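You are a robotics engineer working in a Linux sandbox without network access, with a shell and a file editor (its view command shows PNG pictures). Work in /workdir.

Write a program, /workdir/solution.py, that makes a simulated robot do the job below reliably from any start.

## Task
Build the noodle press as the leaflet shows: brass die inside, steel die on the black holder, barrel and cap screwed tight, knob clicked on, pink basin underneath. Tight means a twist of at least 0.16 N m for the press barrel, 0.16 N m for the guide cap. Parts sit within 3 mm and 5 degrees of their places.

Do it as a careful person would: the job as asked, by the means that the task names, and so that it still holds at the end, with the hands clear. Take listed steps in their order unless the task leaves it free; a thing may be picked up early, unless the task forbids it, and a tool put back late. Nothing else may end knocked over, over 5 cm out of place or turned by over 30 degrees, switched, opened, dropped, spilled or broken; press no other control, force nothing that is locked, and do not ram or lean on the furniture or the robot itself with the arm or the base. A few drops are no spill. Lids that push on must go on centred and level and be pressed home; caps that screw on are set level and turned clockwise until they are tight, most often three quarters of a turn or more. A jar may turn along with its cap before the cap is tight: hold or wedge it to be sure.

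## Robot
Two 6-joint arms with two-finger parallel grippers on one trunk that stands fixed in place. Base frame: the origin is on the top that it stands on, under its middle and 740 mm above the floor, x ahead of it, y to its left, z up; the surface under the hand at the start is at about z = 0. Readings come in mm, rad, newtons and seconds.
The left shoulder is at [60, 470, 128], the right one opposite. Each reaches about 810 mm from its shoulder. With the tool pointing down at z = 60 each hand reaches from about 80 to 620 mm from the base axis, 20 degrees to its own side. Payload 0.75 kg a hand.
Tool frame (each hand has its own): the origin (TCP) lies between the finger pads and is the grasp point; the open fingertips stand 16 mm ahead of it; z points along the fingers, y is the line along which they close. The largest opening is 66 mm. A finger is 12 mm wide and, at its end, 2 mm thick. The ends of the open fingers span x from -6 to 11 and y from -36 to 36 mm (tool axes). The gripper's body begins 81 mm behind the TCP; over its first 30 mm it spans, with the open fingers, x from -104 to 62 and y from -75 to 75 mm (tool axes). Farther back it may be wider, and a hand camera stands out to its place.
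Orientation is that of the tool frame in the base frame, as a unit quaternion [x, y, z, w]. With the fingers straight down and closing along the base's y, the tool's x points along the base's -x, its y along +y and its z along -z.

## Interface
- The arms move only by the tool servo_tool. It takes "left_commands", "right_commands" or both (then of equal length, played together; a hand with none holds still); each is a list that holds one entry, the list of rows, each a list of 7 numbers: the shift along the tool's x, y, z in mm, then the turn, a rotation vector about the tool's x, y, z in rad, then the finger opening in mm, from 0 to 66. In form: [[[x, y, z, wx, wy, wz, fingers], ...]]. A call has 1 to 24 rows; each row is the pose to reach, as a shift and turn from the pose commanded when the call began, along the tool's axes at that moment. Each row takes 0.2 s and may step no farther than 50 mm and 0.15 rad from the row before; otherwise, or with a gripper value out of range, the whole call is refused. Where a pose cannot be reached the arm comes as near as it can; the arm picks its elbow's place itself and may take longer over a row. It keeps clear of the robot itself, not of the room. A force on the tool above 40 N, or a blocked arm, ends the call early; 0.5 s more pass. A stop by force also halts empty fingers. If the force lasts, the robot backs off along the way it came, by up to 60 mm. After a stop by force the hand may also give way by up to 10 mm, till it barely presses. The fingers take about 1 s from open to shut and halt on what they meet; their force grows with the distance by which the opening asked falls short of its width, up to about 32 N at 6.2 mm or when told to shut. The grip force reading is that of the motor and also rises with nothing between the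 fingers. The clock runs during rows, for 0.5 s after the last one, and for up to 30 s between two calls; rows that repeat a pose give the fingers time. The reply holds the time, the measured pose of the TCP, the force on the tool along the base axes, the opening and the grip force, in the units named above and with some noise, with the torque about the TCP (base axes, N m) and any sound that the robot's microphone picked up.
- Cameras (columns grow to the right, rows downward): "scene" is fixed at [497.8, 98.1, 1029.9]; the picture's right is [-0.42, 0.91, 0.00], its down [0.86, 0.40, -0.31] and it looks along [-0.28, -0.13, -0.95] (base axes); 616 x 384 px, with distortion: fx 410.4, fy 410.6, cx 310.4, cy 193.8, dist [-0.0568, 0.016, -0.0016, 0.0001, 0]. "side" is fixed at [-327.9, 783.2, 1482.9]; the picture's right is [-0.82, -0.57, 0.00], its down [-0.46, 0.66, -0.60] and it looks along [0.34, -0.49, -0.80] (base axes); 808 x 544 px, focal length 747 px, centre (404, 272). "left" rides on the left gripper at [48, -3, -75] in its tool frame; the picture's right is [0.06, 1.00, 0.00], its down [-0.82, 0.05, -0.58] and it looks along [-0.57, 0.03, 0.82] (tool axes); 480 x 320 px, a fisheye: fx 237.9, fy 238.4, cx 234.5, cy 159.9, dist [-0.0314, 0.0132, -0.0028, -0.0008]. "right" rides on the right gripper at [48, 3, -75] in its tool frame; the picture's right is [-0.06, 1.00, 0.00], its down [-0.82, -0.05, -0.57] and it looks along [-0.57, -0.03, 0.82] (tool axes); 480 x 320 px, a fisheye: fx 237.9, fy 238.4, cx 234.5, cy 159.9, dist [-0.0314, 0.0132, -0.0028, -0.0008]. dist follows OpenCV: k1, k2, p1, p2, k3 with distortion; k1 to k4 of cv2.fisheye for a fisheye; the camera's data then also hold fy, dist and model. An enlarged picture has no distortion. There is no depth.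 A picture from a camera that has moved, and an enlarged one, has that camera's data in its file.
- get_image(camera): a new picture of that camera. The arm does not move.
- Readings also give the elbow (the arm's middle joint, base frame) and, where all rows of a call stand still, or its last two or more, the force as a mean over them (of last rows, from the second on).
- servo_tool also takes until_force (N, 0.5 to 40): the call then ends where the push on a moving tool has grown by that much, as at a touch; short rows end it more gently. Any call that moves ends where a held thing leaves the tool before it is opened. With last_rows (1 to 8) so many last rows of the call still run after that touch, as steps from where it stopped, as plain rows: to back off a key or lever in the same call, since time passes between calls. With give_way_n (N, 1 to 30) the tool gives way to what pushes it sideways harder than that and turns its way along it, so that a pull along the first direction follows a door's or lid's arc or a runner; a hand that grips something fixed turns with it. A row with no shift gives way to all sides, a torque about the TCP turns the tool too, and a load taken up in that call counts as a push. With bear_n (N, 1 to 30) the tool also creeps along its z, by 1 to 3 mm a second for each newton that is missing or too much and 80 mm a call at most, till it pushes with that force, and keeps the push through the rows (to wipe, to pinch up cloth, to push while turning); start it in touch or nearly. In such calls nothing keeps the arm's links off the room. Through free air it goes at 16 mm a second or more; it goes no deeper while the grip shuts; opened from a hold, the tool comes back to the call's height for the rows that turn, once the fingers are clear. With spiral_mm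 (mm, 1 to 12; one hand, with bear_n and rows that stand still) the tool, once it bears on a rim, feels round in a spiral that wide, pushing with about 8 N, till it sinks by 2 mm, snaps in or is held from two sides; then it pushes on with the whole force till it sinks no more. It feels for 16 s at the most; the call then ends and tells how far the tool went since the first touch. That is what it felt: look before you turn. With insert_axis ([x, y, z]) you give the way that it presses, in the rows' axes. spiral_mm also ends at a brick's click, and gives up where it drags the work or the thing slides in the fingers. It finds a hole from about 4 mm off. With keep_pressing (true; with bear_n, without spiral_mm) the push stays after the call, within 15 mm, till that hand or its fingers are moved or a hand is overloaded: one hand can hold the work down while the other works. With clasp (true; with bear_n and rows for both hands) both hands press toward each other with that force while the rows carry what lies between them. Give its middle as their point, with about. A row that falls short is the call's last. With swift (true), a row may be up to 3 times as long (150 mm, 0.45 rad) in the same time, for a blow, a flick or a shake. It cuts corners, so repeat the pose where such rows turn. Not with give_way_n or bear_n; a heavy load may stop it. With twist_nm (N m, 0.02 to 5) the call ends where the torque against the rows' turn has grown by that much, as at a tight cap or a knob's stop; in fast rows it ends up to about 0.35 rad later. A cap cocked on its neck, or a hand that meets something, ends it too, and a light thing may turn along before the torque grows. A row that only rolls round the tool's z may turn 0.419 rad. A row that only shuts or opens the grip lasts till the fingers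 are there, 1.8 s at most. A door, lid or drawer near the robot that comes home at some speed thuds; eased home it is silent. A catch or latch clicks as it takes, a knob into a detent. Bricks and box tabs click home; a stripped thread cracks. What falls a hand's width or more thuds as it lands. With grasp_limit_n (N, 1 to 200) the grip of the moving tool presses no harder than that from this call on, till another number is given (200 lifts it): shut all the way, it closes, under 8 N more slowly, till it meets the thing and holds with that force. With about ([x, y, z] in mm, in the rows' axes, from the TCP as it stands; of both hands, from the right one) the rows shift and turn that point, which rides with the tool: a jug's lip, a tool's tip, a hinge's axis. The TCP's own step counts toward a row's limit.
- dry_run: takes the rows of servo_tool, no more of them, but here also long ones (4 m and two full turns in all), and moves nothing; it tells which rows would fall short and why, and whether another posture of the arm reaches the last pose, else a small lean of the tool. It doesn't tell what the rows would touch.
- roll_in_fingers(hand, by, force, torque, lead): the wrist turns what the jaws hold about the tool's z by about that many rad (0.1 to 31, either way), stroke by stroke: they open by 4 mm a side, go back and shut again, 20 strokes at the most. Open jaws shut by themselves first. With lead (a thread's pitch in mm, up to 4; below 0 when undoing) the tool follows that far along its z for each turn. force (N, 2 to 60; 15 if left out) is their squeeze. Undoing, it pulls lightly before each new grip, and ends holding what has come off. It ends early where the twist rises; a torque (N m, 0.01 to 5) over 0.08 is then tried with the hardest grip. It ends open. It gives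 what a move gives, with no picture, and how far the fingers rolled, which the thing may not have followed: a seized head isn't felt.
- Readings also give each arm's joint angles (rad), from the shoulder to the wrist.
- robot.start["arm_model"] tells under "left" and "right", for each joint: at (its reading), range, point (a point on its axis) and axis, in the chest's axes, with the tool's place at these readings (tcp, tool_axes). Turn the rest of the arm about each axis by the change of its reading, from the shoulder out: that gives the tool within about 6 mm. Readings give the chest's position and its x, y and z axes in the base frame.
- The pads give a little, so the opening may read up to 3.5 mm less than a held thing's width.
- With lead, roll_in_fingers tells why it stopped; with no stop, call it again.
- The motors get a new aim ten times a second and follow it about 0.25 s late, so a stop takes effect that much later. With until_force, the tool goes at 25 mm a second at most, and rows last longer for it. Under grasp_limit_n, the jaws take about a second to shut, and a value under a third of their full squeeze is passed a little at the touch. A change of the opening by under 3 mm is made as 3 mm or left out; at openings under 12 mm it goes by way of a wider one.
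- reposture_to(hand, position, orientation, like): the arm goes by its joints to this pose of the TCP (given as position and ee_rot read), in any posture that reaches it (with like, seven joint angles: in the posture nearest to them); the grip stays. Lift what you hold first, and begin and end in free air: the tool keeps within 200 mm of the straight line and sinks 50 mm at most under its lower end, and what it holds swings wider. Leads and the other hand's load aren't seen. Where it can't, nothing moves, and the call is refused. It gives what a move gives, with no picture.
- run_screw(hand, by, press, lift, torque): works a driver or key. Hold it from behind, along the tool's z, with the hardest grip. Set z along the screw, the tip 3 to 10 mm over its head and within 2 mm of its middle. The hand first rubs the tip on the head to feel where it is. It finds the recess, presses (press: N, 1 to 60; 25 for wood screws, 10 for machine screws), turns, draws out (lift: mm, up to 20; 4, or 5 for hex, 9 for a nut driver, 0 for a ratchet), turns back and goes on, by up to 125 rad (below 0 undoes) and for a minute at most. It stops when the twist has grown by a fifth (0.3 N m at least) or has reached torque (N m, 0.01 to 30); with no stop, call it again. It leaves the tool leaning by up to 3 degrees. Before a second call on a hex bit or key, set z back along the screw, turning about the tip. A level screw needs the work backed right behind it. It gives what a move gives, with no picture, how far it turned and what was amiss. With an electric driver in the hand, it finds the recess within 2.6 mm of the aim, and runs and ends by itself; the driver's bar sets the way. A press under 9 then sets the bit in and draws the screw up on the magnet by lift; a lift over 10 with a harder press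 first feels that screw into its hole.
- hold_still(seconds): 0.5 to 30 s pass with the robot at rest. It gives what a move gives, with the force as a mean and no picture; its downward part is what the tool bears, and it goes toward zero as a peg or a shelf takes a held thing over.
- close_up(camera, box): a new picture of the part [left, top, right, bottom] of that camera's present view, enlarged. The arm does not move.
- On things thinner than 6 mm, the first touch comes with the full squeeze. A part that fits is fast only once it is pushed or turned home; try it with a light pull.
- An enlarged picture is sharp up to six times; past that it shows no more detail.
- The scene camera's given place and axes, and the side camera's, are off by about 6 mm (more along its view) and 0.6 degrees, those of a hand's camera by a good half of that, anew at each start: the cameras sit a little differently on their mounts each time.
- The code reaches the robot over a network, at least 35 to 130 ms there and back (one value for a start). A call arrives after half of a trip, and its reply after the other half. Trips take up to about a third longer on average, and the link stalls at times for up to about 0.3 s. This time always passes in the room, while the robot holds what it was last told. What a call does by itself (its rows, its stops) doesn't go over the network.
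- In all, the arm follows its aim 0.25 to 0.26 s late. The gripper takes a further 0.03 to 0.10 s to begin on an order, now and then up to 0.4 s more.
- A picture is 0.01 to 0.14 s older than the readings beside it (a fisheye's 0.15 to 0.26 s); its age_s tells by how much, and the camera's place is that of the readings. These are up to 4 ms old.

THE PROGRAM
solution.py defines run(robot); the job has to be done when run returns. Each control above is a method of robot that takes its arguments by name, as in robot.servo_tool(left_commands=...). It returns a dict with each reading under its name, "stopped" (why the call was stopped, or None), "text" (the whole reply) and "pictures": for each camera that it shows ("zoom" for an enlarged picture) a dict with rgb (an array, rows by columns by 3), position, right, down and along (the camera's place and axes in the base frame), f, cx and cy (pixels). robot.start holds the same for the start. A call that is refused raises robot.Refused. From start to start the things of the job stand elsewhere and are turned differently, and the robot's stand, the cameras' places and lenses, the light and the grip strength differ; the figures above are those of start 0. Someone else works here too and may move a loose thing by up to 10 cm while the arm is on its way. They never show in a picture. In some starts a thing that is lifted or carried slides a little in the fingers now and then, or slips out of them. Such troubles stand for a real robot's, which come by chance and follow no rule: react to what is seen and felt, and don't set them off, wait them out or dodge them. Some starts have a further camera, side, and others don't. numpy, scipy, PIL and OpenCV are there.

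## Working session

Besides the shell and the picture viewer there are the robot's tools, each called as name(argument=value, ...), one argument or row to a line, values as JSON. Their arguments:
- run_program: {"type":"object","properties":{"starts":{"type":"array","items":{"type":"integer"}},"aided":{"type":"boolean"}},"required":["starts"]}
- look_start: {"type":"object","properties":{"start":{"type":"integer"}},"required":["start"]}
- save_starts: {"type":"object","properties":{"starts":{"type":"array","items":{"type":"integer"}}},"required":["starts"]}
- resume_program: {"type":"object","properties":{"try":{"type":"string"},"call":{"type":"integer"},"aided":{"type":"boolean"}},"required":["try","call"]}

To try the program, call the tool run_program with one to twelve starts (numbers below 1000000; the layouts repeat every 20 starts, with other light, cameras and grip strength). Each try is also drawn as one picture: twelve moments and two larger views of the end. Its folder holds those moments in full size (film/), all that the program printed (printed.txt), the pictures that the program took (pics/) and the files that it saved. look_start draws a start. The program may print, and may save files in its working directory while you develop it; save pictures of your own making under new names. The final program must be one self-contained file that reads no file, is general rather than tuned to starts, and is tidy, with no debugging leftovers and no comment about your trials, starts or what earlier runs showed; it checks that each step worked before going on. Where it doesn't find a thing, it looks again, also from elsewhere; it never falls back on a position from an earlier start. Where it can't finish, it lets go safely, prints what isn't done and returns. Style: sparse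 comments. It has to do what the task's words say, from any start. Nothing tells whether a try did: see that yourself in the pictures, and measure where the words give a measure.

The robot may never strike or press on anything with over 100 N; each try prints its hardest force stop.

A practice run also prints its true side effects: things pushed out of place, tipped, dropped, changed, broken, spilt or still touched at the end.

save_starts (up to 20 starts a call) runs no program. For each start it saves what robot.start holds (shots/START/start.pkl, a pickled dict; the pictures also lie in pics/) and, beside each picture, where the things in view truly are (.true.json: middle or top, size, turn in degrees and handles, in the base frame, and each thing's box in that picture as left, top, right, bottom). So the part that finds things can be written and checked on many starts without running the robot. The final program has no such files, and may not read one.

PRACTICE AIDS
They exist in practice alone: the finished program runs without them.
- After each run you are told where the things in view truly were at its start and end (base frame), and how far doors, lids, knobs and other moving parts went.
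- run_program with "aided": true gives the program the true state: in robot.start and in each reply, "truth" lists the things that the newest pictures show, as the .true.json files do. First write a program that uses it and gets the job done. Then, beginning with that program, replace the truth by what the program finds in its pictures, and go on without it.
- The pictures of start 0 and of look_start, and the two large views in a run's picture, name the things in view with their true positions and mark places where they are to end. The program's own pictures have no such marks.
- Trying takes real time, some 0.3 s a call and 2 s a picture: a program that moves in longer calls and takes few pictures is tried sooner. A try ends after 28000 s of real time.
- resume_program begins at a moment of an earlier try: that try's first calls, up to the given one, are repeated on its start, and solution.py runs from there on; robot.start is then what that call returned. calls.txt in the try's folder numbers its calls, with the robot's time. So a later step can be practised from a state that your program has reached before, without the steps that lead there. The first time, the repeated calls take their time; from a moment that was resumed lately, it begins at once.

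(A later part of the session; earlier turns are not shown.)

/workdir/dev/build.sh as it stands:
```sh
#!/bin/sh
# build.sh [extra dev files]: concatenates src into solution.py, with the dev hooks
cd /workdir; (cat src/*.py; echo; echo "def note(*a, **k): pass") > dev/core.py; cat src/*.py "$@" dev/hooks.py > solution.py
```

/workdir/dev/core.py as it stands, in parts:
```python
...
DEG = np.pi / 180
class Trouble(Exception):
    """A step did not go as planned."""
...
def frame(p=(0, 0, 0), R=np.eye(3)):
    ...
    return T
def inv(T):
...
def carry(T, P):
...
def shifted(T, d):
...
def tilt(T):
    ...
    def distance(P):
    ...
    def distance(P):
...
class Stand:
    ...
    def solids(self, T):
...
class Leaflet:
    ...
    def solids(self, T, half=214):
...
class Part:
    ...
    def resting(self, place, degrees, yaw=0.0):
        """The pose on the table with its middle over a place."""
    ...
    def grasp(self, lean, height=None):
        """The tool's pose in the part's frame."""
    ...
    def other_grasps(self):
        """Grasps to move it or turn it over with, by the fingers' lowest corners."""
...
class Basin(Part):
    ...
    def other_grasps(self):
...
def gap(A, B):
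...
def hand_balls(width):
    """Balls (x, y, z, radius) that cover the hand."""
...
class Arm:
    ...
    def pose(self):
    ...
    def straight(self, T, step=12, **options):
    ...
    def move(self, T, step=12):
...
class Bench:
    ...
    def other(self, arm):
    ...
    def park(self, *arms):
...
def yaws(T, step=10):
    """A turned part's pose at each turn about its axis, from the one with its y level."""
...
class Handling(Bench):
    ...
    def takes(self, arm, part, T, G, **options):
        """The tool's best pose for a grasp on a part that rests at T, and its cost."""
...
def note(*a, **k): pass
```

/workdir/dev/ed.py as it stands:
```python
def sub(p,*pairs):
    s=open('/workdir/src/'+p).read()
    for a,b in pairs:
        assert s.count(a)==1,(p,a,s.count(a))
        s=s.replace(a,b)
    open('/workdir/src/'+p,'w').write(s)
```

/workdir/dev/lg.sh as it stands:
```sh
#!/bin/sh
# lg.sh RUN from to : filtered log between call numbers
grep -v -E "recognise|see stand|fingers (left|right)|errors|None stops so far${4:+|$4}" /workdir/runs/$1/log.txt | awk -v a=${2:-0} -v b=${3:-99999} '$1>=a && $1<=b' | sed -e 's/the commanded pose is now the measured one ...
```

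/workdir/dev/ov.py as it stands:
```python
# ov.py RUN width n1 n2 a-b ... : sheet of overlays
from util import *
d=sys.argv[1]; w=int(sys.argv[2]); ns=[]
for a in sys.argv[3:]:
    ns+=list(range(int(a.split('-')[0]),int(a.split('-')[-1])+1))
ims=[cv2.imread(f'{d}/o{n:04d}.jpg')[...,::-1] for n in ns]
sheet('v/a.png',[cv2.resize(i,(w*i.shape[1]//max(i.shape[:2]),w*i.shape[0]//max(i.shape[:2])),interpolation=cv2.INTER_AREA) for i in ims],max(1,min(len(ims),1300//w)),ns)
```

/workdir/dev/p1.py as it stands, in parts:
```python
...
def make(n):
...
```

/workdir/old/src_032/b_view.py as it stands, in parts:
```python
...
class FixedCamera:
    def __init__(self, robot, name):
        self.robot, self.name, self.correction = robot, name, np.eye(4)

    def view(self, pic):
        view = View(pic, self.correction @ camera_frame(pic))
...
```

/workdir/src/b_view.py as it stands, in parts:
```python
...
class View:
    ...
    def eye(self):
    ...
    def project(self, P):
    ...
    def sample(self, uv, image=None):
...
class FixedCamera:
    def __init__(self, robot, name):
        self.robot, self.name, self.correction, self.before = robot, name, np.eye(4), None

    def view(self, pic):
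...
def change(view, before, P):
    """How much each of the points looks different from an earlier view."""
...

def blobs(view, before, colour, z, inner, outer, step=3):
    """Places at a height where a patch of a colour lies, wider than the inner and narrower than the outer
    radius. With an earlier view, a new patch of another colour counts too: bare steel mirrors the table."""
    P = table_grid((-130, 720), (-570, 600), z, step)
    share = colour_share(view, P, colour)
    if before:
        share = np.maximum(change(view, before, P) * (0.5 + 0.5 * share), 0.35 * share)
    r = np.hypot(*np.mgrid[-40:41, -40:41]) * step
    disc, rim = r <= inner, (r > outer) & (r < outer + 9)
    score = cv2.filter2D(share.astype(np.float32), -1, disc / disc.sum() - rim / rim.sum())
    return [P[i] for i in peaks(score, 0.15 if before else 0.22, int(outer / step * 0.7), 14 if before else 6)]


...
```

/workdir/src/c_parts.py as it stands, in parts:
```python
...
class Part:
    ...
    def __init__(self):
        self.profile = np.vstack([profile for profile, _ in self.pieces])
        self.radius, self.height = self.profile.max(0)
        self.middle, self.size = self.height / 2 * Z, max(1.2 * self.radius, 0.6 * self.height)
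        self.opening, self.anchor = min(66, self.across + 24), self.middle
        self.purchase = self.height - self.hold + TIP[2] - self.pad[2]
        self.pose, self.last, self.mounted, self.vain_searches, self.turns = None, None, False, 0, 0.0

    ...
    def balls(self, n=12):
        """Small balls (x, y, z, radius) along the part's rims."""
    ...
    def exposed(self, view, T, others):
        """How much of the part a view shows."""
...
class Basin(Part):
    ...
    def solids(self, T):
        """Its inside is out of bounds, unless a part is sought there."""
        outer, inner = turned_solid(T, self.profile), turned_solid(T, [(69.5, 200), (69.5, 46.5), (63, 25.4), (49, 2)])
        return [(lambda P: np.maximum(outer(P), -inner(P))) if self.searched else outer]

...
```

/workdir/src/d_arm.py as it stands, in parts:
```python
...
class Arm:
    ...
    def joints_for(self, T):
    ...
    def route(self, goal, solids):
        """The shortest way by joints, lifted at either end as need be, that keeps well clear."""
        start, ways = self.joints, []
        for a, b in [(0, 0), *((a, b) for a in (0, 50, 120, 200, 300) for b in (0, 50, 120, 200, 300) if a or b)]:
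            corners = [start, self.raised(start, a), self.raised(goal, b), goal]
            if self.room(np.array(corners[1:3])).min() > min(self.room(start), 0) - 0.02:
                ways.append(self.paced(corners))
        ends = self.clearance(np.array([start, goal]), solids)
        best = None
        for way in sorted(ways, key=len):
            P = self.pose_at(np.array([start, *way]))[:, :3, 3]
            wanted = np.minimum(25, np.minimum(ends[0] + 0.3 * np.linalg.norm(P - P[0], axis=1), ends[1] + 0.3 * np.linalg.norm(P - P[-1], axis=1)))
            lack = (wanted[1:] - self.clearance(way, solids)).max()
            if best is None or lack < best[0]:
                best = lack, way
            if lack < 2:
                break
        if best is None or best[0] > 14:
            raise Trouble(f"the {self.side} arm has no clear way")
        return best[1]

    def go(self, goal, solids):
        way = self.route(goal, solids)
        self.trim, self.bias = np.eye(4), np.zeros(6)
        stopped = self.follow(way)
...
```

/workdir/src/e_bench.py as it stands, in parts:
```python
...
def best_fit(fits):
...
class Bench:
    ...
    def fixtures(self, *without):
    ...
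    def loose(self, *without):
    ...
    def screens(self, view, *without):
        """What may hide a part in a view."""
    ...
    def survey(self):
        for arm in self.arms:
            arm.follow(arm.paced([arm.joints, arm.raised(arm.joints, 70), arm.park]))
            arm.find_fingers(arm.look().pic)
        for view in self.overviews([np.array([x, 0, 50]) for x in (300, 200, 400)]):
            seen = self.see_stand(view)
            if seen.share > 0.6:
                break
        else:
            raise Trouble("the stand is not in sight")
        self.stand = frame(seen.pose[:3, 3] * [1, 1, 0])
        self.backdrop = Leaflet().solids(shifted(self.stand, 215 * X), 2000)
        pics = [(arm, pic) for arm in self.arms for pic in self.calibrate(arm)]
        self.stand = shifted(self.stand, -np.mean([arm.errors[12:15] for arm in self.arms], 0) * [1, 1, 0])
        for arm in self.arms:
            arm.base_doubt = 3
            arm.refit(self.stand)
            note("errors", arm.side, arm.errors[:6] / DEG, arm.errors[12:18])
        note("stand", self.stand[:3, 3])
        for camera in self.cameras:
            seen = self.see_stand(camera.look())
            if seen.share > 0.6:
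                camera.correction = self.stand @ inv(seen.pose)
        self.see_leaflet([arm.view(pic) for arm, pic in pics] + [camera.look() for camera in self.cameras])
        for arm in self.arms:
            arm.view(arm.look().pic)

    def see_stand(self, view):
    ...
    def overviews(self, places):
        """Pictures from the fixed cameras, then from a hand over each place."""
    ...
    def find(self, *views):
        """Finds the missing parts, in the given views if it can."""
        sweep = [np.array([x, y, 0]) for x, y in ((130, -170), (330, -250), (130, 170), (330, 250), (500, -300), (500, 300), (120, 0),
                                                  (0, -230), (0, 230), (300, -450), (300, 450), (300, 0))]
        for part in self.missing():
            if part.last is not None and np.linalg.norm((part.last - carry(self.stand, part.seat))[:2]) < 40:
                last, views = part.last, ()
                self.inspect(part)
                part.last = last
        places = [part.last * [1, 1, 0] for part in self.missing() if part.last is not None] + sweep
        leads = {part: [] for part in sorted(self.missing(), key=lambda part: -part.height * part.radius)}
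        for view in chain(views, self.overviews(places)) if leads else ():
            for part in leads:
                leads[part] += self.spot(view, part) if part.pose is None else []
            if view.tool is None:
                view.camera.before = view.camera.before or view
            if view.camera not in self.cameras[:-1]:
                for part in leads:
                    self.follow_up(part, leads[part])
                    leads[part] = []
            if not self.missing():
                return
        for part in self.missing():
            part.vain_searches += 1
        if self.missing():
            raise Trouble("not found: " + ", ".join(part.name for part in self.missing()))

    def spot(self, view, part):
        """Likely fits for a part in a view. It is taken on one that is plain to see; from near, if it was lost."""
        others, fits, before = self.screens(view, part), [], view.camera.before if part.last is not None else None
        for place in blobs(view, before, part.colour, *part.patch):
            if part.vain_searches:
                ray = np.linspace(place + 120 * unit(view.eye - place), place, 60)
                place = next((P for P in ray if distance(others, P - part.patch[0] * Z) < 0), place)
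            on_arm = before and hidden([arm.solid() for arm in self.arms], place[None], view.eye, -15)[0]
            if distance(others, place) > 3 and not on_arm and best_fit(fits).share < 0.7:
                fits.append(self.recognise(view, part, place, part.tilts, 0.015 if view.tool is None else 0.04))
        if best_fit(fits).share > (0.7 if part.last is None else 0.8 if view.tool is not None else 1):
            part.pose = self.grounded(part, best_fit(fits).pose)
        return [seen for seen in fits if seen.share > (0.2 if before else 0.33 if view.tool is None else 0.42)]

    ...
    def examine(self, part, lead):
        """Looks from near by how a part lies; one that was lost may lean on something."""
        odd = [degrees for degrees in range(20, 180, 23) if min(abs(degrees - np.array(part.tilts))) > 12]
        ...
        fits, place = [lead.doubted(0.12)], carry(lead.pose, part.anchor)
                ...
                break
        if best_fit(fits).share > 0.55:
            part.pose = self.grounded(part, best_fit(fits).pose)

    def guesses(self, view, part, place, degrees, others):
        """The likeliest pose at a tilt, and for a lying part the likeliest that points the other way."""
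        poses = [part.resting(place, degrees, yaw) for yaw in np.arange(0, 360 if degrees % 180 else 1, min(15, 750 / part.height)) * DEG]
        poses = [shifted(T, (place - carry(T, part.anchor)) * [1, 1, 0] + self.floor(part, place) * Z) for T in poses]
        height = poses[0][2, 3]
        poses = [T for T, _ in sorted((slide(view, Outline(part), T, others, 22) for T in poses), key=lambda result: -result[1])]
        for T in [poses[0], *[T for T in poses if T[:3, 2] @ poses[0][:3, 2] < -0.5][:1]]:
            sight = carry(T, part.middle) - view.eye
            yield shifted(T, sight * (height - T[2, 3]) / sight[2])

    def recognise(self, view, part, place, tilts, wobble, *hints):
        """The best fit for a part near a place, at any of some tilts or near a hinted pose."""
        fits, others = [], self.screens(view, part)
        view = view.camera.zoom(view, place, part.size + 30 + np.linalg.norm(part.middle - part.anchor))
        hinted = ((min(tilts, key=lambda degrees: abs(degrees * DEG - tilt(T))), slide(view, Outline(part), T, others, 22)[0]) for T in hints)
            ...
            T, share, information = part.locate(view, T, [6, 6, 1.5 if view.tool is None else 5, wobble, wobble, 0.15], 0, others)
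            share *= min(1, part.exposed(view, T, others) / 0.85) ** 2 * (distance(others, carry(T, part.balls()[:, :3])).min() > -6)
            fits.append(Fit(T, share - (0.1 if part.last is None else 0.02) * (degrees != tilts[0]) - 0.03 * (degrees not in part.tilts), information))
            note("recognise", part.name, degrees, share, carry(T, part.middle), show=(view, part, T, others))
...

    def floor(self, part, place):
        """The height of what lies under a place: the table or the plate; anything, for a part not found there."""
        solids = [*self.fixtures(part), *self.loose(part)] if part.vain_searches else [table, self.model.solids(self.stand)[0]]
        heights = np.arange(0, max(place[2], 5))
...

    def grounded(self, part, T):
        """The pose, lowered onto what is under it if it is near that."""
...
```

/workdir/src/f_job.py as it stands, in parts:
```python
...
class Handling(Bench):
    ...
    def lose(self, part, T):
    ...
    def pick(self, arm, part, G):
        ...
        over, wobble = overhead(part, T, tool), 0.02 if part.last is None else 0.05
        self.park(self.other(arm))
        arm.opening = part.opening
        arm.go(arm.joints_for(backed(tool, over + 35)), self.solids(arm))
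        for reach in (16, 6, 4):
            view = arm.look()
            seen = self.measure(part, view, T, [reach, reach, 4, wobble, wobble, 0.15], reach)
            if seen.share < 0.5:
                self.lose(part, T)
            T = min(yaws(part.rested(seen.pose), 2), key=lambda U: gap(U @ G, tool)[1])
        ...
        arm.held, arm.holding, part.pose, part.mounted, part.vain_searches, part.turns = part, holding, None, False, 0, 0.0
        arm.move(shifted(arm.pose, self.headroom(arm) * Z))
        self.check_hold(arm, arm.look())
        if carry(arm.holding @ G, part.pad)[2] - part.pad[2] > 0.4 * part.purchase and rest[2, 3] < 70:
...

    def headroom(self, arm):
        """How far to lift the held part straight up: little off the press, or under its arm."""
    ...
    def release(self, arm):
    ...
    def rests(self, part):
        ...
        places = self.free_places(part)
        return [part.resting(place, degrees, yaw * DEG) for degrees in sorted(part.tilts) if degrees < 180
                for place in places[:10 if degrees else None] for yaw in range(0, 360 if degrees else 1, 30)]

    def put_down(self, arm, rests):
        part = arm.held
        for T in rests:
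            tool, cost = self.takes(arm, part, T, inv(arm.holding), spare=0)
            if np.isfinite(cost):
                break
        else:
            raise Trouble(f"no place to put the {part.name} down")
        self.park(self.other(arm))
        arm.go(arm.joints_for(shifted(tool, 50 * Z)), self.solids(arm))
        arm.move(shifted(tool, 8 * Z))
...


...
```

```bash
cd /workdir && W=130 sh dev/lg.sh 053_start339 895 965 "sight" | head -30;  W=130 sh dev/lg.sh 053_start339 408 456 "sight" | head -20; python dev/ov.py runs/053_start339 300 168 193 255 358 474 758 
```

```text
909 measure basin 0.96 [1.79 0.94 0.03] [ 0.14  0.01 -0.  ] #1818
909 SHIFT steel die right [ 236.25 -246.5    21.  ] 90.00
913 measure steel die 0.57 [-0.74 -1.22 -0.37] [-1.19 -1.37 -0.06] #1819
916 measure steel die 0.60 [-0.26  0.73  0.67] [0.65 0.65 0.04] #1820
919 measure steel die 0.53 [ 0.27  0.16 -0.33] [-0.59  0.1  -0.  ] #1821
922 gripped 41.40 28.80 [ 0.11  0.38 -0.51]
923   >> stopped in row 4 (right hand): the force on the tool passed its limit at 40 N ;  stopped in row 4 (right hand): the force
923 TROUBLE the right arm was stopped: stopped in row 4 (right hand): the force on the tool passed its limit at 40 N ; 
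924 TRUTH {'name': 'coarse die', 'centre': [310.0, 12.0, 17.0], 'yaw': -60.0, 'tilt': 180, 'foot_top_z': [9.0, 24.0]}
926 measure steel die 0.49 [0.35 0.63 0.57] [ 1.29  0.35 -0.03] #1822
927 measure steel die 0.00 [  0.2    0.29 -10.21] [ 7.72 -2.5   0.01] #1823
928 measure steel die 0.44 [-0.08  0.62  0.18] [-13.39   4.98   0.12] #1824
929 measure steel die 0.52 [0.69 2.   1.79] [ 2.97 -1.14  0.06] #1825
930 measure steel die 0.44 [-0.69 -2.55  2.83] [ 5.33 -1.39  0.31] #1826
931 measure steel die 0.50 [0.84 1.29 1.32] [14.93 -3.47 -1.3 ] #1827
935   >> stopped in row 4 (right hand): the force on the tool passed its limit at 48 N ;  stopped in row 4 (right hand): the force
935 TROUBLE the right arm was stopped: stopped in row 4 (right hand): the force on the tool passed its limit at 48 N ; 
936 TRUTH {'name': 'coarse die', 'centre': [310.0, 12.0, 17.0], 'yaw': -60.0, 'tilt': 180, 'foot_top_z': [9.0, 24.0]}
938 measure steel die 0.47 [0.59 2.23 1.02] [ 1.52 -0.74 -0.03] #1828
939 measure steel die 0.00 [  0.35   1.05 -10.78] [ 6.78 -1.86 -0.28] #1829
940 measure steel die 0.47 [ 0.43  0.76 -0.07] [ 8.93 -1.3   0.08] #1830
941 measure steel die 0.50 [ 0.98  2.9  -0.65] [ 7.54 -1.43 -0.77] #1831
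942 measure steel die 0.44 [-0.21 -1.31  1.9 ] [ 0.32 -0.85 -0.49] #1832
943 measure steel die 0.49 [1.09 2.75 1.01] [27.18 -8.25 -1.76] #1833
947   >> stopped in row 4 (right hand): the force on the tool passed its limit at 45 N ;  stopped in row 4 (right hand): the force
947 TROUBLE the right arm was stopped: stopped in row 4 (right hand): the force on the tool passed its limit at 45 N ; 
948 TRUTH {'name': 'coarse die', 'centre': [310.0, 12.0, 17.0], 'yaw': -60.0, 'tilt': 180, 'foot_top_z': [9.0, 24.0]}
950 measure steel die 0.47 [ 0.99  3.75 -0.55] [-1.22  0.09  0.09] #1834
951 measure steel die 0.49 [ 0.95  2.63 -2.38] [20.78 -9.12 -0.35] #1835
952 measure steel die 0.42 [ 0.84  2.24 -1.54] [ 5.4  -1.64 -0.17] #1836
408 TRUTH {'name': 'noodle basin', 'centre': [319.0, 11.0, 28.0], 'yaw': 28.0, 'tilt': 0, 'foot_top_z': [4.0, 51.0]}
411 measure basin 0.97 [1.79 0.94 0.03] [ 0.13  0.01 -0.  ] #706
411 PLAN steel die right 30.00 23
414 measure steel die 0.93 [-2.94 -3.06 -1.55] [0.11 0.14 0.  ] #707
415 measure plunger 0.95 [-4.09  0.46 -1.28] [0.56 0.28 0.  ] #708
418 measure steel die 1.00 [-0.11  0.47  0.64] [ 0.01 -0.12 -0.  ] #709
421 measure steel die 1.00 [ 0.12 -0.12 -0.38] [ 0.17 -0.1   0.  ] #710
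423 gripped 41.00 28.70 [-0.04  1.32  0.15]
426 measure steel die 0.48 [ 0.02  0.09 -0.13] [ 0.06 -0.16 -0.  ] #711
427 measure steel die 0.46 [-2.42  1.8   4.17] [-3.12 -3.48 -0.07] #712
428 measure steel die 0.43 [ 0.83 -0.79 -0.78] [-12.02 -14.55  -0.31] #713
429 measure steel die 0.44 [-2.9   2.28  3.72] [ 9.16 11.5   0.13] #714
430 measure steel die 0.23 [ 0.64 -0.44  1.57] [10.82 13.25  0.41] #715
431 measure steel die 0.29 [-0.94  1.26  4.59] [ 2.93  4.28 -0.31] #716
431 TROUBLE the steel die is not seen in the fingers
432 TRUTH {'name': 'coarse die', 'centre': [310.0, 12.0, 17.0], 'yaw': -60.0, 'tilt': 180, 'foot_top_z': [9.0, 24.0]}
434 measure steel die 0.38 [-0.08  0.07 -0.22] [0.09 0.04 0.  ] #717
435 measure steel die 0.44 [-2.7   2.11  4.34] [-2.73 -3.29 -0.07] #718
436 measure steel die 0.39 [  4.21  -3.02 -10.95] [-1.93 -1.89  0.06] #719
437 measure steel die 0.50 [-3.36  2.56  3.89] [ 9.84 11.84  0.25] #720
```

```bash
cd /workdir && cat > /tmp/e.py <<'E'
import sys; sys.path.insert(0,'dev')
from ed import sub
sub('b_view.py',("""        self.robot, self.name, self.correction, self.before = robot, name, np.eye(4), None
""","""        self.robot, self.name, self.correction = robot, name, np.eye(4)
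        self.before = self.now = None
"""))
sub('c_parts.py',("self.pose, self.last, self.mounted, self.vain_searches, self.turns = None, None, False, 0, 0.0",
"self.pose = self.first = self.last = None\n        self.mounted, self.vain_searches, self.turns = False, 0, 0.0"),
("(63, 25.4), (49, 2)]","(63, 25.4), (51, 5)]"))
sub('e_bench.py',("""        for view in chain(views, self.overviews(places)) if leads else ():
            for part in leads:
                leads[part] += self.spot(view, part) if part.pose is None else []
            if view.tool is None:
                view.camera.before = view.camera.before or view
""","""        for camera in self.cameras:
            camera.now = None
        for view in chain(views, self.overviews(places)) if leads else ():
            for part in leads:
                leads[part] += self.spot(view, part) if part.pose is None else []
            if view.tool is None:
                view.camera.before, view.camera.now = view.camera.before or view, view
"""),
("""            part.pose = self.grounded(part, best_fit(fits).pose)
        return [seen""","""            self.accept(part, best_fit(fits).pose)
        return [seen"""),
("""        if best_fit(fits).share > 0.55:
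            part.pose = self.grounded(part, best_fit(fits).pose)
""","""        if best_fit(fits).share > 0.55:
            self.accept(part, best_fit(fits).pose)

    def accept(self, part, T):
        part.pose = self.grounded(part, T)
        part.first = part.pose if part.first is None else part.first

    def suspicion(self, part, T):
        \"\"\"How far to doubt that a lost part lies at a pose: the fixed cameras should show something new there.\"\"\"
        if part.first is None or gap(T @ frame(part.middle), part.first @ frame(part.middle))[0] < 20:
            return 0
        views = [camera.now for camera in self.cameras if camera.now]
        P, others = carry(T, part.balls()[:, :3]), [*self.fixtures(part)[1:], *self.loose(part)]
        changes = [change(view, view.camera.before, P[None]).mean() for view in views if part.exposed(view, T, others) > 0.6]
        note("changes", part.name, np.array(changes))
        return 0.15 if not changes else 0.3 if max(changes) < 0.3 else 0
"""),
("""            share *= min(1, part.exposed(view, T, others) / 0.85) ** 2 * (distance(others, carry(T, part.balls()[:, :3])).min() > -6)
""","""            fits_in = distance(others, carry(T, part.balls()[:, :3])).min() > -6 and distance(others, carry(T, part.anchor)) > -2
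            share *= min(1, part.exposed(view, T, others) / 0.85) ** 2 * fits_in
            share -= self.suspicion(part, T) if view.tool is not None and share > 0.4 else 0
"""),
("""        solids = [*self.fixtures(part), *self.loose(part)] if part.vain_searches else""","""        solids = [*self.fixtures(part), *self.loose(part)] if part.vain_searches else"""))
sub('f_job.py',("""        arm.move(shifted(arm.pose, self.headroom(arm) * Z))
""","""        if arm.straight(shifted(arm.pose, self.headroom(arm) * Z)):
            self.release(arm)
            self.lose(part, T)
"""))
E
python /tmp/e.py && sh dev/build.sh dev/x15.py; grep -n "^class Fit\|def exposed" -A4 src/c_parts.py | head
```

```text
53:    def exposed(self, view, T, others):
54-        """How much of the part a view shows."""
55-        P = carry(T, self.outline(carry(inv(T), view.eye))[::3, :3])
56-        return (view.inside(view.project(P)) & ~hidden([*others, *view.fingers], P, view.eye, -2)).mean()
57-
```

```bash
cd /workdir && cat > /tmp/e.py <<'E'
import sys; sys.path.insert(0,'dev')
from ed import sub
sub('b_view.py',("""def blobs(view""","""def dark(view, P):
    \"\"\"Which of the points show the robot's black, or a like tone.\"\"\"
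    return view.sample(view.project(P))[..., 0] < np.median(view.tones[..., 0]) - 0.65


def blobs(view"""))
sub('e_bench.py',("""        views = [camera.now for camera in self.cameras if camera.now]
        P, others = carry(T, part.balls()[:, :3]), [*self.fixtures(part)[1:], *self.loose(part)]
        changes = [change(view, view.camera.before, P[None]).mean() for view in views if part.exposed(view, T, others) > 0.6]
""","""        P = carry(T, part.balls()[None, :, :3])
        changes = [change(camera.now, camera.before, P).mean() for camera in self.cameras
                   if camera.now and part.exposed(camera.now, T, self.screens(camera.now, part)) - dark(camera.before, P).mean() > 0.6]
"""))
E
python /tmp/e.py && sh dev/build.sh dev/x15.py
```

```text
(no output)
```

run_program(
  starts=[328,330,333,339],
  aided=true,
)

```text
start 328: the program ran to its end; ended at 539 s after 429 calls; force stops 0; side effects: np bowl is still touched; picture: runs/054_start328/film.png
truly, at the start (base frame, mm): noodle basin middle [174.0, 69.0, 24.0], turned 169.0 degrees; fine die middle [236.0, -198.0, 8.0], turned 80.0 degrees; coarse die middle [402.0, -275.0, 8.0], turned -23.0 degrees; press plunger middle [511.0, -259.0, 63.0], turned -11.0 degrees; press barrel middle [387.0, 205.0, 27.0], turned 139.0 degrees; guide cap middle [389.0, -184.0, 11.0], turned 20.0 degrees; wooden knob middle [620.0, -215.0, 18.0], turned 138.0 degrees; leaflet middle [625.0, 109.0, 133.0], turned -88.0 degrees
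truly, at the end (base frame, mm): noodle basin middle [300.0, -391.0, 260.0], turned -131.0 degrees; fine die middle [236.0, -198.0, 8.0], turned 80.0 degrees; coarse die middle [288.0, -370.0, 241.0], turned 41.0 degrees; press plunger middle [511.0, -259.0, 63.0], turned -11.0 degrees; press barrel middle [387.0, 205.0, 27.0], turned 139.0 degrees; guide cap middle [389.0, -184.0, 11.0], turned 20.0 degrees; wooden knob middle [620.0, -215.0, 18.0], turned 138.0 degrees
fell [-10.  16.  17.] 0
130 spilt steel die
236 not found: steel die
391 not found: steel die
415 the right arm has no clear way
418 the right arm has no clear way
421 the right arm has no clear way
424 the right arm has no clear way
427 the right arm has no clear way
Stopped: the right arm has no clear way
Not done: basin, steel die, brass die, barrel, plunger, cap, knob

start 330: the program ran to its end; ended at 614 s after 471 calls; force stops 0; side effects: none; picture: runs/054_start330/film.png
truly, at the start (base frame, mm): noodle basin middle [103.0, 213.0, 24.0], turned -13.0 degrees; fine die middle [254.0, -162.0, 8.0], turned -7.0 degrees; coarse die middle [362.0, -215.0, 8.0], turned -155.0 degrees; press plunger middle [329.0, -297.0, 63.0], turned 49.0 degrees; press barrel middle [302.0, 331.0, 27.0], turned -160.0 degrees; guide cap middle [173.0, -222.0, 11.0], turned 142.0 degrees; wooden knob middle [227.0, -350.0, 18.0], turned 125.0 degrees; leaflet middle [481.0, 60.0, 133.0], turned -90.0 degrees
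truly, at the end (base frame, mm): noodle basin middle [441.0, -401.0, 24.0], turned -35.0 degrees; fine die middle [254.0, -162.0, 8.0], turned -7.0 degrees; coarse die middle [432.0, -417.0, 13.0], turned 148.0 degrees; press plunger middle [329.0, -297.0, 63.0], turned 49.0 degrees; press barrel middle [302.0, 331.0, 27.0], turned -160.0 degrees; guide cap middle [173.0, -222.0, 11.0], turned 142.0 degrees; wooden knob middle [227.0, -350.0, 18.0], turned 125.0 degrees
fell [ 20. -47.  30.] 122
130 spilt steel die
256 not found: steel die
410 not found: steel die
415 the way to the basin is too tight
456 no way to take the steel die out of the basin
462 no way to take the steel die out of the basin
468 no way to take the steel die out of the basin
471 no way to take the steel die out of the basin
Stopped: no way to take the steel die out of the basin
Not done: basin, steel die, brass die, barrel, plunger, cap, knob

start 333: the program ran to its end; ended at 586 s after 446 calls; force stops 0; side effects: np bowl is still touched; picture: runs/054_start333/film.png
truly, at the start (base frame, mm): noodle basin middle [207.0, 296.0, 24.0], turned 96.0 degrees; fine die middle [206.0, -297.0, 8.0], turned -12.0 degrees; coarse die middle [255.0, -146.0, 8.0], turned -9.0 degrees; press plunger middle [336.0, -145.0, 63.0], turned -116.0 degrees; press barrel middle [377.0, 286.0, 27.0], turned -173.0 degrees; guide cap middle [485.0, -289.0, 11.0], turned 138.0 degrees; wooden knob middle [310.0, -262.0, 18.0], turned 44.0 degrees; leaflet middle [568.0, 41.0, 133.0], turned -94.0 degrees
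truly, at the end (base frame, mm): noodle basin middle [311.0, -389.0, 271.0], turned 117.0 degrees; fine die middle [206.0, -297.0, 8.0], turned -12.0 degrees; coarse die middle [290.0, -389.0, 247.0], turned -49.0 degrees; press plunger middle [336.0, -145.0, 63.0], turned -116.0 degrees; press barrel middle [377.0, 286.0, 27.0], turned -173.0 degrees; guide cap middle [485.0, -289.0, 11.0], turned 138.0 degrees; wooden knob middle [310.0, -262.0, 18.0], turned 44.0 degrees
fell [-19. -15.  17.] 0
139 spilt steel die
268 not found: steel die
411 not found: steel die
431 the right arm has no clear way
434 the right arm has no clear way
437 the right arm has no clear way
440 the right arm has no clear way
443 the right arm has no clear way
Stopped: the right arm has no clear way
Not done: basin, steel die, brass die, barrel, plunger, cap, knob

start 339: the program ran to its end; ended at 754 s after 495 calls; force stops 0; side effects: none; picture: runs/054_start339/film.png
truly, at the start (base frame, mm): noodle basin middle [222.0, 179.0, 24.0], turned 13.0 degrees; fine die middle [415.0, -243.0, 8.0], turned -147.0 degrees; coarse die middle [290.0, -287.0, 8.0], turned 138.0 degrees; press plunger middle [511.0, -353.0, 63.0], turned 85.0 degrees; press barrel middle [465.0, 286.0, 27.0], turned -76.0 degrees; guide cap middle [304.0, -191.0, 11.0], turned 124.0 degrees; wooden knob middle [346.0, -391.0, 18.0], turned -2.0 degrees; leaflet middle [561.0, -5.0, 133.0], turned -89.0 degrees
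truly, at the end (base frame, mm): noodle basin middle [237.0, 241.0, 24.0], turned -6.0 degrees; fine die middle [415.0, -243.0, 8.0], turned -147.0 degrees; coarse die middle [233.0, 259.0, 13.0], turned -114.0 degrees; press plunger middle [511.0, -353.0, 63.0], turned 85.0 degrees; press barrel middle [465.0, 286.0, 27.0], turned -76.0 degrees; guide cap middle [304.0, -191.0, 11.0], turned 124.0 degrees; wooden knob middle [346.0, -391.0, 18.0], turned -2.0 degrees
fell [-27.  11.  17.] 180
139 spilt steel die
269 not found: steel die
420 not found: steel die
459 no way to take the steel die out of the basin
471 no way to take the steel die out of the basin
477 no way to take the steel die out of the basin
483 no way to take the steel die out of the basin
494 no way to take the steel die out of the basin
Stopped: no way to take the steel die out of the basin
Not done: basin, steel die, brass die, barrel, plunger, cap, knob
```

```bash
cd /workdir && cat dev/r2.py; W=150 sh dev/lg.sh 054_start328 389 418 "sight" | head -30; W=150 sh dev/lg.sh 054_start339 440 460 "sight" | head -20; grep -E "recognise steel die [0-9]+ 0\.[6-9]|changes" runs/054_start339/log.txt | awk '$1>440' | head
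```

```text
# replay RUN up to a call number; returns the job
from util import *
import core
from r1 import NAMES
def replay(run, upto):
    R=Replay('/workdir/runs/'+run)
    class Stop(BaseException): pass
    class Rb:
        start=R.start; Refused=Replay.Refused; log=[]
        def __getattr__(s,name):
            def call(**kw):
                if R.n>=upto: raise Stop
                return getattr(R,name)(**kw)
            return call
    def truth(*a): R.n+=1
    core.truth=truth; core.NAMES=NAMES; core.DEV={'robot':Rb}
    j=Job(Rb())
    try: j.build()
    except Stop: pass
    return j
389 TROUBLE not found: steel die
390 TRUTH {'name': 'coarse die', 'centre': [362.0, 25.0, 17.0], 'yaw': 8.0, 'tilt': 0, 'foot_top_z': [9.0, 24.0]}
390 PLAN basin right 17.00 32
394 measure basin 0.98 [-3.88 -4.18 -0.23] [-0.26 -0.1  -0.  ] #760
397 measure basin 0.87 [-0.1   0.17  0.09] [-0.03 -0.39  0.  ] #761
400 measure basin 0.91 [ 0.07 -0.05  0.73] [-0.35 -0.51 -0.  ] #762
401 gripped 3.20 28.80 [ 0.73  0.57 -0.05]
404 measure basin 0.63 [ 0.78 -2.94 -0.12] [ 1.11  2.23 -0.01] #763
405 measure basin 0.59 [ 0.98 -3.33 -0.88] [ 0.26  2.26 -0.01] #764
406 measure basin 0.36 [ 1.03 -2.57  6.12] [-3.78 -7.31 -0.45] #765
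407 measure basin 0.63 [ 0.81 -2.26  8.74] [ 1.19  4.18 -0.71] #766
408 measure basin 0.86 [ 2.37 -4.75 11.06] [-2.55  1.61  0.01] #767
410 measure basin 0.86 [-0.06 -0.05  0.1 ] [-0.14 -0.1   0.01] #768
413 TROUBLE the right arm has no clear way
414 TRUTH {'name': 'noodle basin', 'centre': [299.0, -88.0, 102.0], 'yaw': -169.0, 'tilt': 6, 'foot_top_z': [68.0, 135.0]}
416 measure basin 0.90 [-0.01 -0.17 -0.25] [-0.51  0.27  0.01] #769
416 TROUBLE the right arm has no clear way
417 TRUTH {'name': 'noodle basin', 'centre': [299.0, -88.0, 102.0], 'yaw': -169.0, 'tilt': 6, 'foot_top_z': [68.0, 135.0]}
445 changes steel die []
445 changes steel die []
445 changes steel die []
451 changes steel die []
451 changes steel die []
451 changes steel die []
451 changes steel die []
451 changes steel die []
451 changes steel die []
457 changes steel die []
457 TROUBLE no way to take the steel die out of the basin
458 TRUTH {'name': 'noodle basin', 'centre': [237.0, 241.0, 24.0], 'yaw': -6.0, 'tilt': 0, 'foot_top_z': [0.0, 47.0]}
460 changes basin []
445 changes steel die []
445 changes steel die []
445 recognise steel die 180 0.76 [234.84 257.25  12.48] #847
445 changes steel die []
451 changes steel die []
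451 changes steel die []
451 changes steel die []
451 changes steel die []
451 changes steel die []
451 changes steel die []
```

```bash
cd /workdir && cat > dev/p10.py <<'E'
from p1 import *
j=make(19); b=j.parts[0]; b.pose=b.resting((240,240,0),0); b.searched=True
for p in j.parts[1:2]+j.parts[5:]:
  keep=p.pose
  for deg in p.tilts[:2]:
    row=[]
    for off in (0,10,18,25,30):
        if off+p.radius>52: continue
        p.pose=shifted(p.resting((240,240+off,0),deg),5.5*Z)
        hs=[(j.takes(a,p,p.pose,G)[1],round(180-tilt(p.pose@G)/DEG)) for G,_ in p.other_grasps() for a in j.arms[1:]]
        G=p.grasp(0,9); tools=yaws(p.resting((240,240+off,0),0))@G; tools=shifted(tools,5.5*Z); B=hand_balls(p.opening)
        d=(distance(b.solids(b.pose),B[:,:3]@np.swapaxes(tools[:,:3,:3],1,2)+tools[:,None,:3,3])-B[:,3])
        k=d.min(1).argmax()
        row.append((off,sum(np.isfinite(h[0]) for h in hs),d[k].min().round(1),B[d[k].argmin()].round()))
    print(p.name,deg,*row)
  p.pose=keep
E
python dev/p10.py; cat > /tmp/t.py <<'E'
import sys; sys.path.insert(0,'dev')
from r2 import *
E
```

```text
steel die 0 (0, np.int64(8), np.float64(7.0), array([-1., 33., 16.,  1.])) (10, np.int64(8), np.float64(7.0), array([-1., 33., 16.,  1.])) (18, np.int64(9), np.float64(5.4), array([ 17.,  52., -22.,   4.])) (25, np.int64(10), np.float64(1.5), array([ 17.,  52., -22.,   4.])) (30, np.int64(7), np.float64(0.8), array([ 17.,  52., -22.,   4.]))
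steel die 180 (0, np.int64(7), np.float64(7.0), array([-1., 33., 16.,  1.])) (10, np.int64(7), np.float64(7.0), array([-1., 33., 16.,  1.])) (18, np.int64(7), np.float64(5.4), array([ 17.,  52., -22.,   4.])) (25, np.int64(3), np.float64(1.5), array([ 17.,  52., -22.,   4.])) (30, np.int64(0), np.float64(0.8), array([ 17.,  52., -22.,   4.]))
cap 0 (0, np.int64(6), np.float64(3.0), array([-1., 33., 16.,  1.])) (10, np.int64(6), np.float64(3.0), array([-1., 33., 16.,  1.])) (18, np.int64(7), np.float64(3.0), array([-1., 33., 16.,  1.]))
cap 180 (0, np.int64(6), np.float64(3.0), array([-1., 33., 16.,  1.])) (10, np.int64(6), np.float64(3.0), array([-1., 33., 16.,  1.])) (18, np.int64(7), np.float64(3.0), array([-1., 33., 16.,  1.]))
knob 0 (0, np.int64(16), np.float64(1.0), array([-1., 33., 16.,  1.])) (10, np.int64(16), np.float64(1.0), array([-1., 33., 16.,  1.])) (18, np.int64(16), np.float64(1.0), array([-1., 33., 16.,  1.])) (25, np.int64(16), np.float64(0.2), array([ 17.,  52., -22.,   4.]))
knob 180 (0, np.int64(1), np.float64(1.0), array([-1., 33., 16.,  1.])) (10, np.int64(1), np.float64(1.0), array([-1., 33., 16.,  1.])) (18, np.int64(0), np.float64(1.0), array([-1., 33., 16.,  1.])) (25, np.int64(0), np.float64(0.2), array([ 17.,  52., -22.,   4.]))
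```

```bash
cd /workdir && cat > /tmp/e.py <<'E'
import sys; sys.path.insert(0,'dev')
from ed import sub
sub('f_job.py',("""for degrees in sorted(part.tilts) if degrees < 180
                for place in places[:10 if degrees else None] for yaw in range(0, 360 if degrees else 1, 30)]""",
"""for degrees in sorted(part.tilts)
                for place in places[:10 if degrees else None] for yaw in range(0, 360 if degrees % 180 else 1, 30)]"""),
("""        for T in rests:
            tool, cost = self.takes(arm, part, T, inv(arm.holding), spare=0)
            if np.isfinite(cost):
                break
        else:
            raise Trouble(f"no place to put the {part.name} down")
        self.park(self.other(arm))
        arm.go(""","""        self.park(self.other(arm))
        for T in rests:
            tool, cost = self.takes(arm, part, T, inv(arm.holding), spare=0)
            if np.isfinite(cost) and arm.route(arm.joints_for(shifted(tool, 50 * Z)), self.solids(arm)) is not None:
                break
        else:
            raise Trouble(f"no place to put the {part.name} down")
        arm.go("""))
sub('d_arm.py',("""        if best is None or best[0] > 14:
            raise Trouble(f"the {self.side} arm has no clear way")
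        return best[1]

    def go(self, goal, solids):
        way = self.route(goal, solids)
""","""        return best[1] if best and best[0] < 14 else None

    def go(self, goal, solids):
        way = self.route(goal, solids)
        if way is None:
            raise Trouble(f"the {self.side} arm has no clear way")
"""),("that keeps well clear.\"\"\"","that keeps well clear; or None.\"\"\""))
E
python /tmp/e.py && sh dev/build.sh dev/x15.py; grep -n "route(" src/*.py dev/x1[0-5].py
```

```text
src/d_arm.py:345:    def route(self, goal, solids):
src/d_arm.py:365:        way = self.route(goal, solids)
src/f_job.py:165:            if np.isfinite(cost) and arm.route(arm.joints_for(shifted(tool, 50 * Z)), self.solids(arm)) is not None:
dev/x10.py:35:                path = arm.route(arm.joints_for(shifted(tool, way[0])), self.solids(arm))
```

run_program(
  starts=[328,330,333,339],
  aided=true,
)

```text
start 328: the program ran to its end; ended at 1590 s after 1086 calls; force stops 0; side effects: none; picture: runs/055_start328/film.png
truly, at the start (base frame, mm): noodle basin middle [174.0, 69.0, 24.0], turned 169.0 degrees; fine die middle [236.0, -198.0, 8.0], turned 80.0 degrees; coarse die middle [402.0, -275.0, 8.0], turned -23.0 degrees; press plunger middle [511.0, -259.0, 63.0], turned -11.0 degrees; press barrel middle [387.0, 205.0, 27.0], turned 139.0 degrees; guide cap middle [389.0, -184.0, 11.0], turned 20.0 degrees; wooden knob middle [620.0, -215.0, 18.0], turned 138.0 degrees; leaflet middle [625.0, 109.0, 133.0], turned -88.0 degrees
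truly, at the end (base frame, mm): noodle basin middle [358.0, 1.0, 28.0], turned -165.0 degrees; fine die middle [236.0, -198.0, 8.0], turned 80.0 degrees; coarse die middle [333.0, -2.0, 17.0], turned -59.0 degrees; press plunger middle [511.0, -259.0, 63.0], turned -11.0 degrees; press barrel middle [387.0, 205.0, 27.0], turned 139.0 degrees; guide cap middle [389.0, -184.0, 11.0], turned 20.0 degrees; wooden knob middle [620.0, -215.0, 18.0], turned 138.0 degrees
fell [-39. -11.  17.] 180
127 spilt steel die
254 not found: steel die
290 the steel die is not where it should be
444 not found: steel die
605 not found: steel die
761 not found: steel die
921 not found: steel die
1086 not found: steel die
Stopped: not found: steel die
Not done: basin, steel die, brass die, barrel, plunger, cap, knob

start 330: the program ran to its end; ended at 1817 s after 1407 calls; force stops 0; side effects: none; picture: runs/055_start330/film.png
truly, at the start (base frame, mm): noodle basin middle [103.0, 213.0, 24.0], turned -13.0 degrees; fine die middle [254.0, -162.0, 8.0], turned -7.0 degrees; coarse die middle [362.0, -215.0, 8.0], turned -155.0 degrees; press plunger middle [329.0, -297.0, 63.0], turned 49.0 degrees; press barrel middle [302.0, 331.0, 27.0], turned -160.0 degrees; guide cap middle [173.0, -222.0, 11.0], turned 142.0 degrees; wooden knob middle [227.0, -350.0, 18.0], turned 125.0 degrees; leaflet middle [481.0, 60.0, 133.0], turned -90.0 degrees
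truly, at the end (base frame, mm): noodle basin middle [217.0, 61.0, 28.0], turned -32.0 degrees; coarse die middle [252.0, -47.0, 21.0], turned 103.0 degrees; press plunger middle [218.0, 59.0, 166.0], turned 128.0 degrees; press barrel middle [217.0, 60.0, 128.0], turned 50.0 degrees; guide cap middle [217.0, 60.0, 168.0], turned 70.0 degrees; wooden knob middle [218.0, 59.0, 230.0], turned 10.0 degrees
fell [ 4. -5. 17.] 0
135 spilt steel die
257 not found: steel die
414 not found: steel die
fell [ 3.  8. 17.] 0
589 spilt brass die
655 not found: brass die
751 not found: brass die
fell [ -14. -133.   15.] 180
1101 spilt cap
fell [-58. 173.  19.] 65
1353 spilt knob
The press is built.

start 333: the program ran to its end; ended at 2537 s after 1694 calls; force stops 0; side effects: none; picture: runs/055_start333/film.png
truly, at the start (base frame, mm): noodle basin middle [207.0, 296.0, 24.0], turned 96.0 degrees; fine die middle [206.0, -297.0, 8.0], turned -12.0 degrees; coarse die middle [255.0, -146.0, 8.0], turned -9.0 degrees; press plunger middle [336.0, -145.0, 63.0], turned -116.0 degrees; press barrel middle [377.0, 286.0, 27.0], turned -173.0 degrees; guide cap middle [485.0, -289.0, 11.0], turned 138.0 degrees; wooden knob middle [310.0, -262.0, 18.0], turned 44.0 degrees; leaflet middle [568.0, 41.0, 133.0], turned -94.0 degrees
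truly, at the end (base frame, mm): noodle basin middle [317.0, 59.0, 28.0], turned 100.0 degrees; fine die middle [206.0, -297.0, 8.0], turned -12.0 degrees; coarse die middle [312.0, 53.0, 17.0], turned -19.0 degrees; press plunger middle [57.0, 221.0, 63.0], turned -167.0 degrees; press barrel middle [377.0, 286.0, 27.0], turned -173.0 degrees; guide cap middle [485.0, -289.0, 11.0], turned 138.0 degrees; wooden knob middle [321.0, -314.0, 18.0], turned 34.0 degrees
71 the basin is not where it should be
fell [-11. -12.  17.] 180
140 spilt steel die
274 not found: steel die
604 not found: steel die
757 not found: steel die
910 not found: steel die
1058 not found: steel die
1218 the steel die is not where it should be
1376 not found: steel die
1533 not found: steel die
1693 not found: steel die
Stopped: not found: steel die
Not done: steel die, brass die, barrel, plunger, cap, knob

start 339: the program ran to its end; ended at 779 s after 507 calls; force stops 0; side effects: none; picture: runs/055_start339/film.png
truly, at the start (base frame, mm): noodle basin middle [222.0, 179.0, 24.0], turned 13.0 degrees; fine die middle [415.0, -243.0, 8.0], turned -147.0 degrees; coarse die middle [290.0, -287.0, 8.0], turned 138.0 degrees; press plunger middle [511.0, -353.0, 63.0], turned 85.0 degrees; press barrel middle [465.0, 286.0, 27.0], turned -76.0 degrees; guide cap middle [304.0, -191.0, 11.0], turned 124.0 degrees; wooden knob middle [346.0, -391.0, 18.0], turned -2.0 degrees; leaflet middle [561.0, -5.0, 133.0], turned -89.0 degrees
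truly, at the end (base frame, mm): noodle basin middle [236.0, 244.0, 24.0], turned 36.0 degrees; fine die middle [415.0, -243.0, 8.0], turned -147.0 degrees; coarse die middle [236.0, 263.0, 13.0], turned 29.0 degrees; press plunger middle [511.0, -353.0, 63.0], turned 85.0 degrees; press barrel middle [469.0, 448.0, 28.0], turned 136.0 degrees; guide cap middle [304.0, -191.0, 11.0], turned 124.0 degrees; wooden knob middle [346.0, -391.0, 18.0], turned -2.0 degrees
fell [-12.  18.  17.] 180
133 spilt steel die
269 not found: steel die
435 not found: steel die
469 no way to take the steel die out of the basin
480 no way to take the steel die out of the basin
488 no way to take the steel die out of the basin
499 no way to take the steel die out of the basin
507 no way to take the steel die out of the basin
Stopped: no way to take the steel die out of the basin
Not done: basin, steel die, brass die, barrel, plunger, cap, knob
```

```bash
cd /workdir && for r in 328 333 339; do echo == $r; grep -E "^[0-9]+ (stand|PLAN|SHIFT|RAKE|TROUBLE|recognise steel die [0-9]+ 0\.(5[6-9]|[6-9])|inspect)" runs/055_start$r/log.txt | awk '$1>130 || $2=="stand"' | cut -c1-100 | head -22; done;  W=150 sh dev/lg.sh 055_start339 435 470 "sight|changes"
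```

```text
== 328
34 stand [372.03   8.73   0.  ]
252 TROUBLE not found: steel die
264 recognise steel die 0 0.75 [325.46 -11.01  57.28] #401
264 recognise steel die 180 0.61 [325.42 -10.81  57.11] #402
284 SHIFT steel die left [240. 240.   0.] 0.00
288 TROUBLE the steel die is not where it should be
295 inspect basin [ -7.24 -11.38   0.71] 19.09
301 inspect basin [-4.22 -5.18 -3.59] 1.73
307 recognise steel die 0 0.72 [339.25  -2.2   11.46] #484
307 recognise steel die 180 0.93 [339.38  -2.13  11.08] #485
316 recognise steel die 180 0.87 [341.05  -5.09  11.26] #512
442 TROUBLE not found: steel die
450 inspect basin [ -5.41 -11.76  -0.63] 17.33
456 inspect basin [-5.9  -3.75 -1.43] 2.34
462 recognise steel die 0 0.73 [339.25  -2.2   11.48] #864
462 recognise steel die 180 0.93 [339.39  -2.12  11.07] #865
470 recognise steel die 180 0.87 [341.03  -5.09  11.29] #888
603 TROUBLE not found: steel die
611 inspect basin [ -6.32 -12.61  -0.78] 17.56
617 inspect basin [-3.61 -3.93 -3.31] 2.08
623 recognise steel die 0 0.73 [339.24  -2.21  11.51] #1262
623 recognise steel die 180 0.93 [339.38  -2.12  11.09] #1263
== 333
37 stand [319.72  55.79   0.  ]
138 TROUBLE spilt steel die
150 recognise steel die 90 0.61 [268.65 -40.29  24.95] #149
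272 TROUBLE not found: steel die
287 recognise steel die 90 0.64 [268.64 -40.33  24.97] #502
336 recognise steel die 90 0.70 [226.91 -82.72  24.71] #651
348 PLAN basin right 17.00 29
385 inspect basin [ 0.94 -0.4  -1.1 ] 0.24
390 SHIFT plunger left [ 60. 220.   0.] 0.00
418 SHIFT knob right [ 320. -320.    0.] 0.00
439 RAKE steel die right [-1.  0.  0.] [246.91 -82.72  11.5 ] 25.00
509 recognise steel die 90 0.60 [226.05 -82.01  27.16] #903
602 TROUBLE not found: steel die
755 TROUBLE not found: steel die
770 recognise steel die 90 0.56 [ 365.11 -481.92   21.01] #1595
773 recognise steel die 180 0.63 [289.7   82.19  57.1 ] #1602
815 recognise steel die 90 0.67 [224.73 -84.8   24.74] #1732
908 TROUBLE not found: steel die
964 recognise steel die 90 0.61 [224.5  -81.64  26.96] #2141
1050 recognise steel die 180 0.57 [ 70.06 196.08  24.52] #2358
1056 TROUBLE not found: steel die
1116 recognise steel die 90 0.57 [224.68 -84.2   25.64] #2557
== 339
39 stand [321.08   6.64   0.  ]
131 TROUBLE spilt steel die
149 recognise steel die 0 0.56 [613.43 415.38   7.38] #141
267 TROUBLE not found: steel die
292 recognise steel die 90 0.59 [611.39 416.12  21.  ] #526
293 recognise steel die 90 0.62 [377.06  46.03  70.91] #530
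433 TROUBLE not found: steel die
434 PLAN basin right 42.90 31
467 recognise steel die 180 0.76 [240.44 260.78  12.59] #920
467 recognise steel die 180 0.76 [240.45 260.76  12.57] #922
467 TROUBLE no way to take the steel die out of the basin
478 TROUBLE no way to take the steel die out of the basin
486 TROUBLE no way to take the steel die out of the basin
497 TROUBLE no way to take the steel die out of the basin
505 TROUBLE no way to take the steel die out of the basin
437 measure basin 0.81 [-13.79  -2.45  -0.43] [ 0.31 -0.22 -0.  ] #903
440 measure basin 0.81 [ 0.01 -0.92 -0.4 ] [ 0.15 -0.28 -0.  ] #904
443 measure basin 0.88 [ 0.23 -0.2  -0.04] [ 0.2  -0.65 -0.  ] #905
444 gripped 3.60 29.10 [ 0.51 -1.27 -0.28]
447 measure basin 0.89 [-0.05 -3.89 -2.92] [-0.66  1.98 -0.01] #906
449 measure basin 0.90 [ 0.02  0.03 -0.07] [-0.01  0.02 -0.  ] #907
467 TROUBLE no way to take the steel die out of the basin
468 TRUTH {'name': 'noodle basin', 'centre': [236.0, 244.0, 24.0], 'yaw': 36.0, 'tilt': 0, 'foot_top_z': [0.0, 47.0]}
```

```bash
cd /workdir && grep -B1 -E "#(149|502|651|903|1595|1602|2358)$" runs/055_start333/log.txt | cut -c1-100; grep -B1 -E "#(401)$" runs/055_start328/log.txt | cut -c1-100;  grep -B1 -E "#(141|530|920)$" runs/055_start339/log.txt | cut -c1-100; python dev/ov.py runs/055_start333 300 149 651 903 1595 1602 2358
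```

```text
150 recognise steel die 90 0.51 [267.38 -40.28  24.96] #148
150 recognise steel die 90 0.61 [268.65 -40.29  24.95] #149
--
287 recognise steel die 90 0.47 [267.42 -40.3   24.95] #501
287 recognise steel die 90 0.64 [268.64 -40.33  24.97] #502
--
336 changes steel die [0.   0.39]
336 recognise steel die 90 0.70 [226.91 -82.72  24.71] #651
--
509 changes steel die [0.   0.42]
509 recognise steel die 90 0.60 [226.05 -82.01  27.16] #903
--
770 recognise steel die 180 0.27 [ 370.84 -484.63    7.5 ] #1594
770 recognise steel die 90 0.56 [ 365.11 -481.92   21.01] #1595
--
773 recognise steel die 0 0.34 [293.2   76.93  57.48] #1601
773 recognise steel die 180 0.63 [289.7   82.19  57.1 ] #1602
--
1050 changes steel die [1.   0.63]
1050 recognise steel die 180 0.57 [ 70.06 196.08  24.52] #2358
263 recognise steel die 90 0.28 [360.96   1.64 114.01] #400
264 recognise steel die 0 0.75 [325.46 -11.01  57.28] #401
148 recognise steel die 90 0.00 [300.29  42.26  25.  ] #140
149 recognise steel die 0 0.56 [613.43 415.38   7.38] #141
--
293 recognise steel die 180 0.00 [392.26  35.48  57.58] #529
293 recognise steel die 90 0.62 [377.06  46.03  70.91] #530
--
467 changes steel die []
467 recognise steel die 180 0.76 [240.44 260.78  12.59] #920
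```

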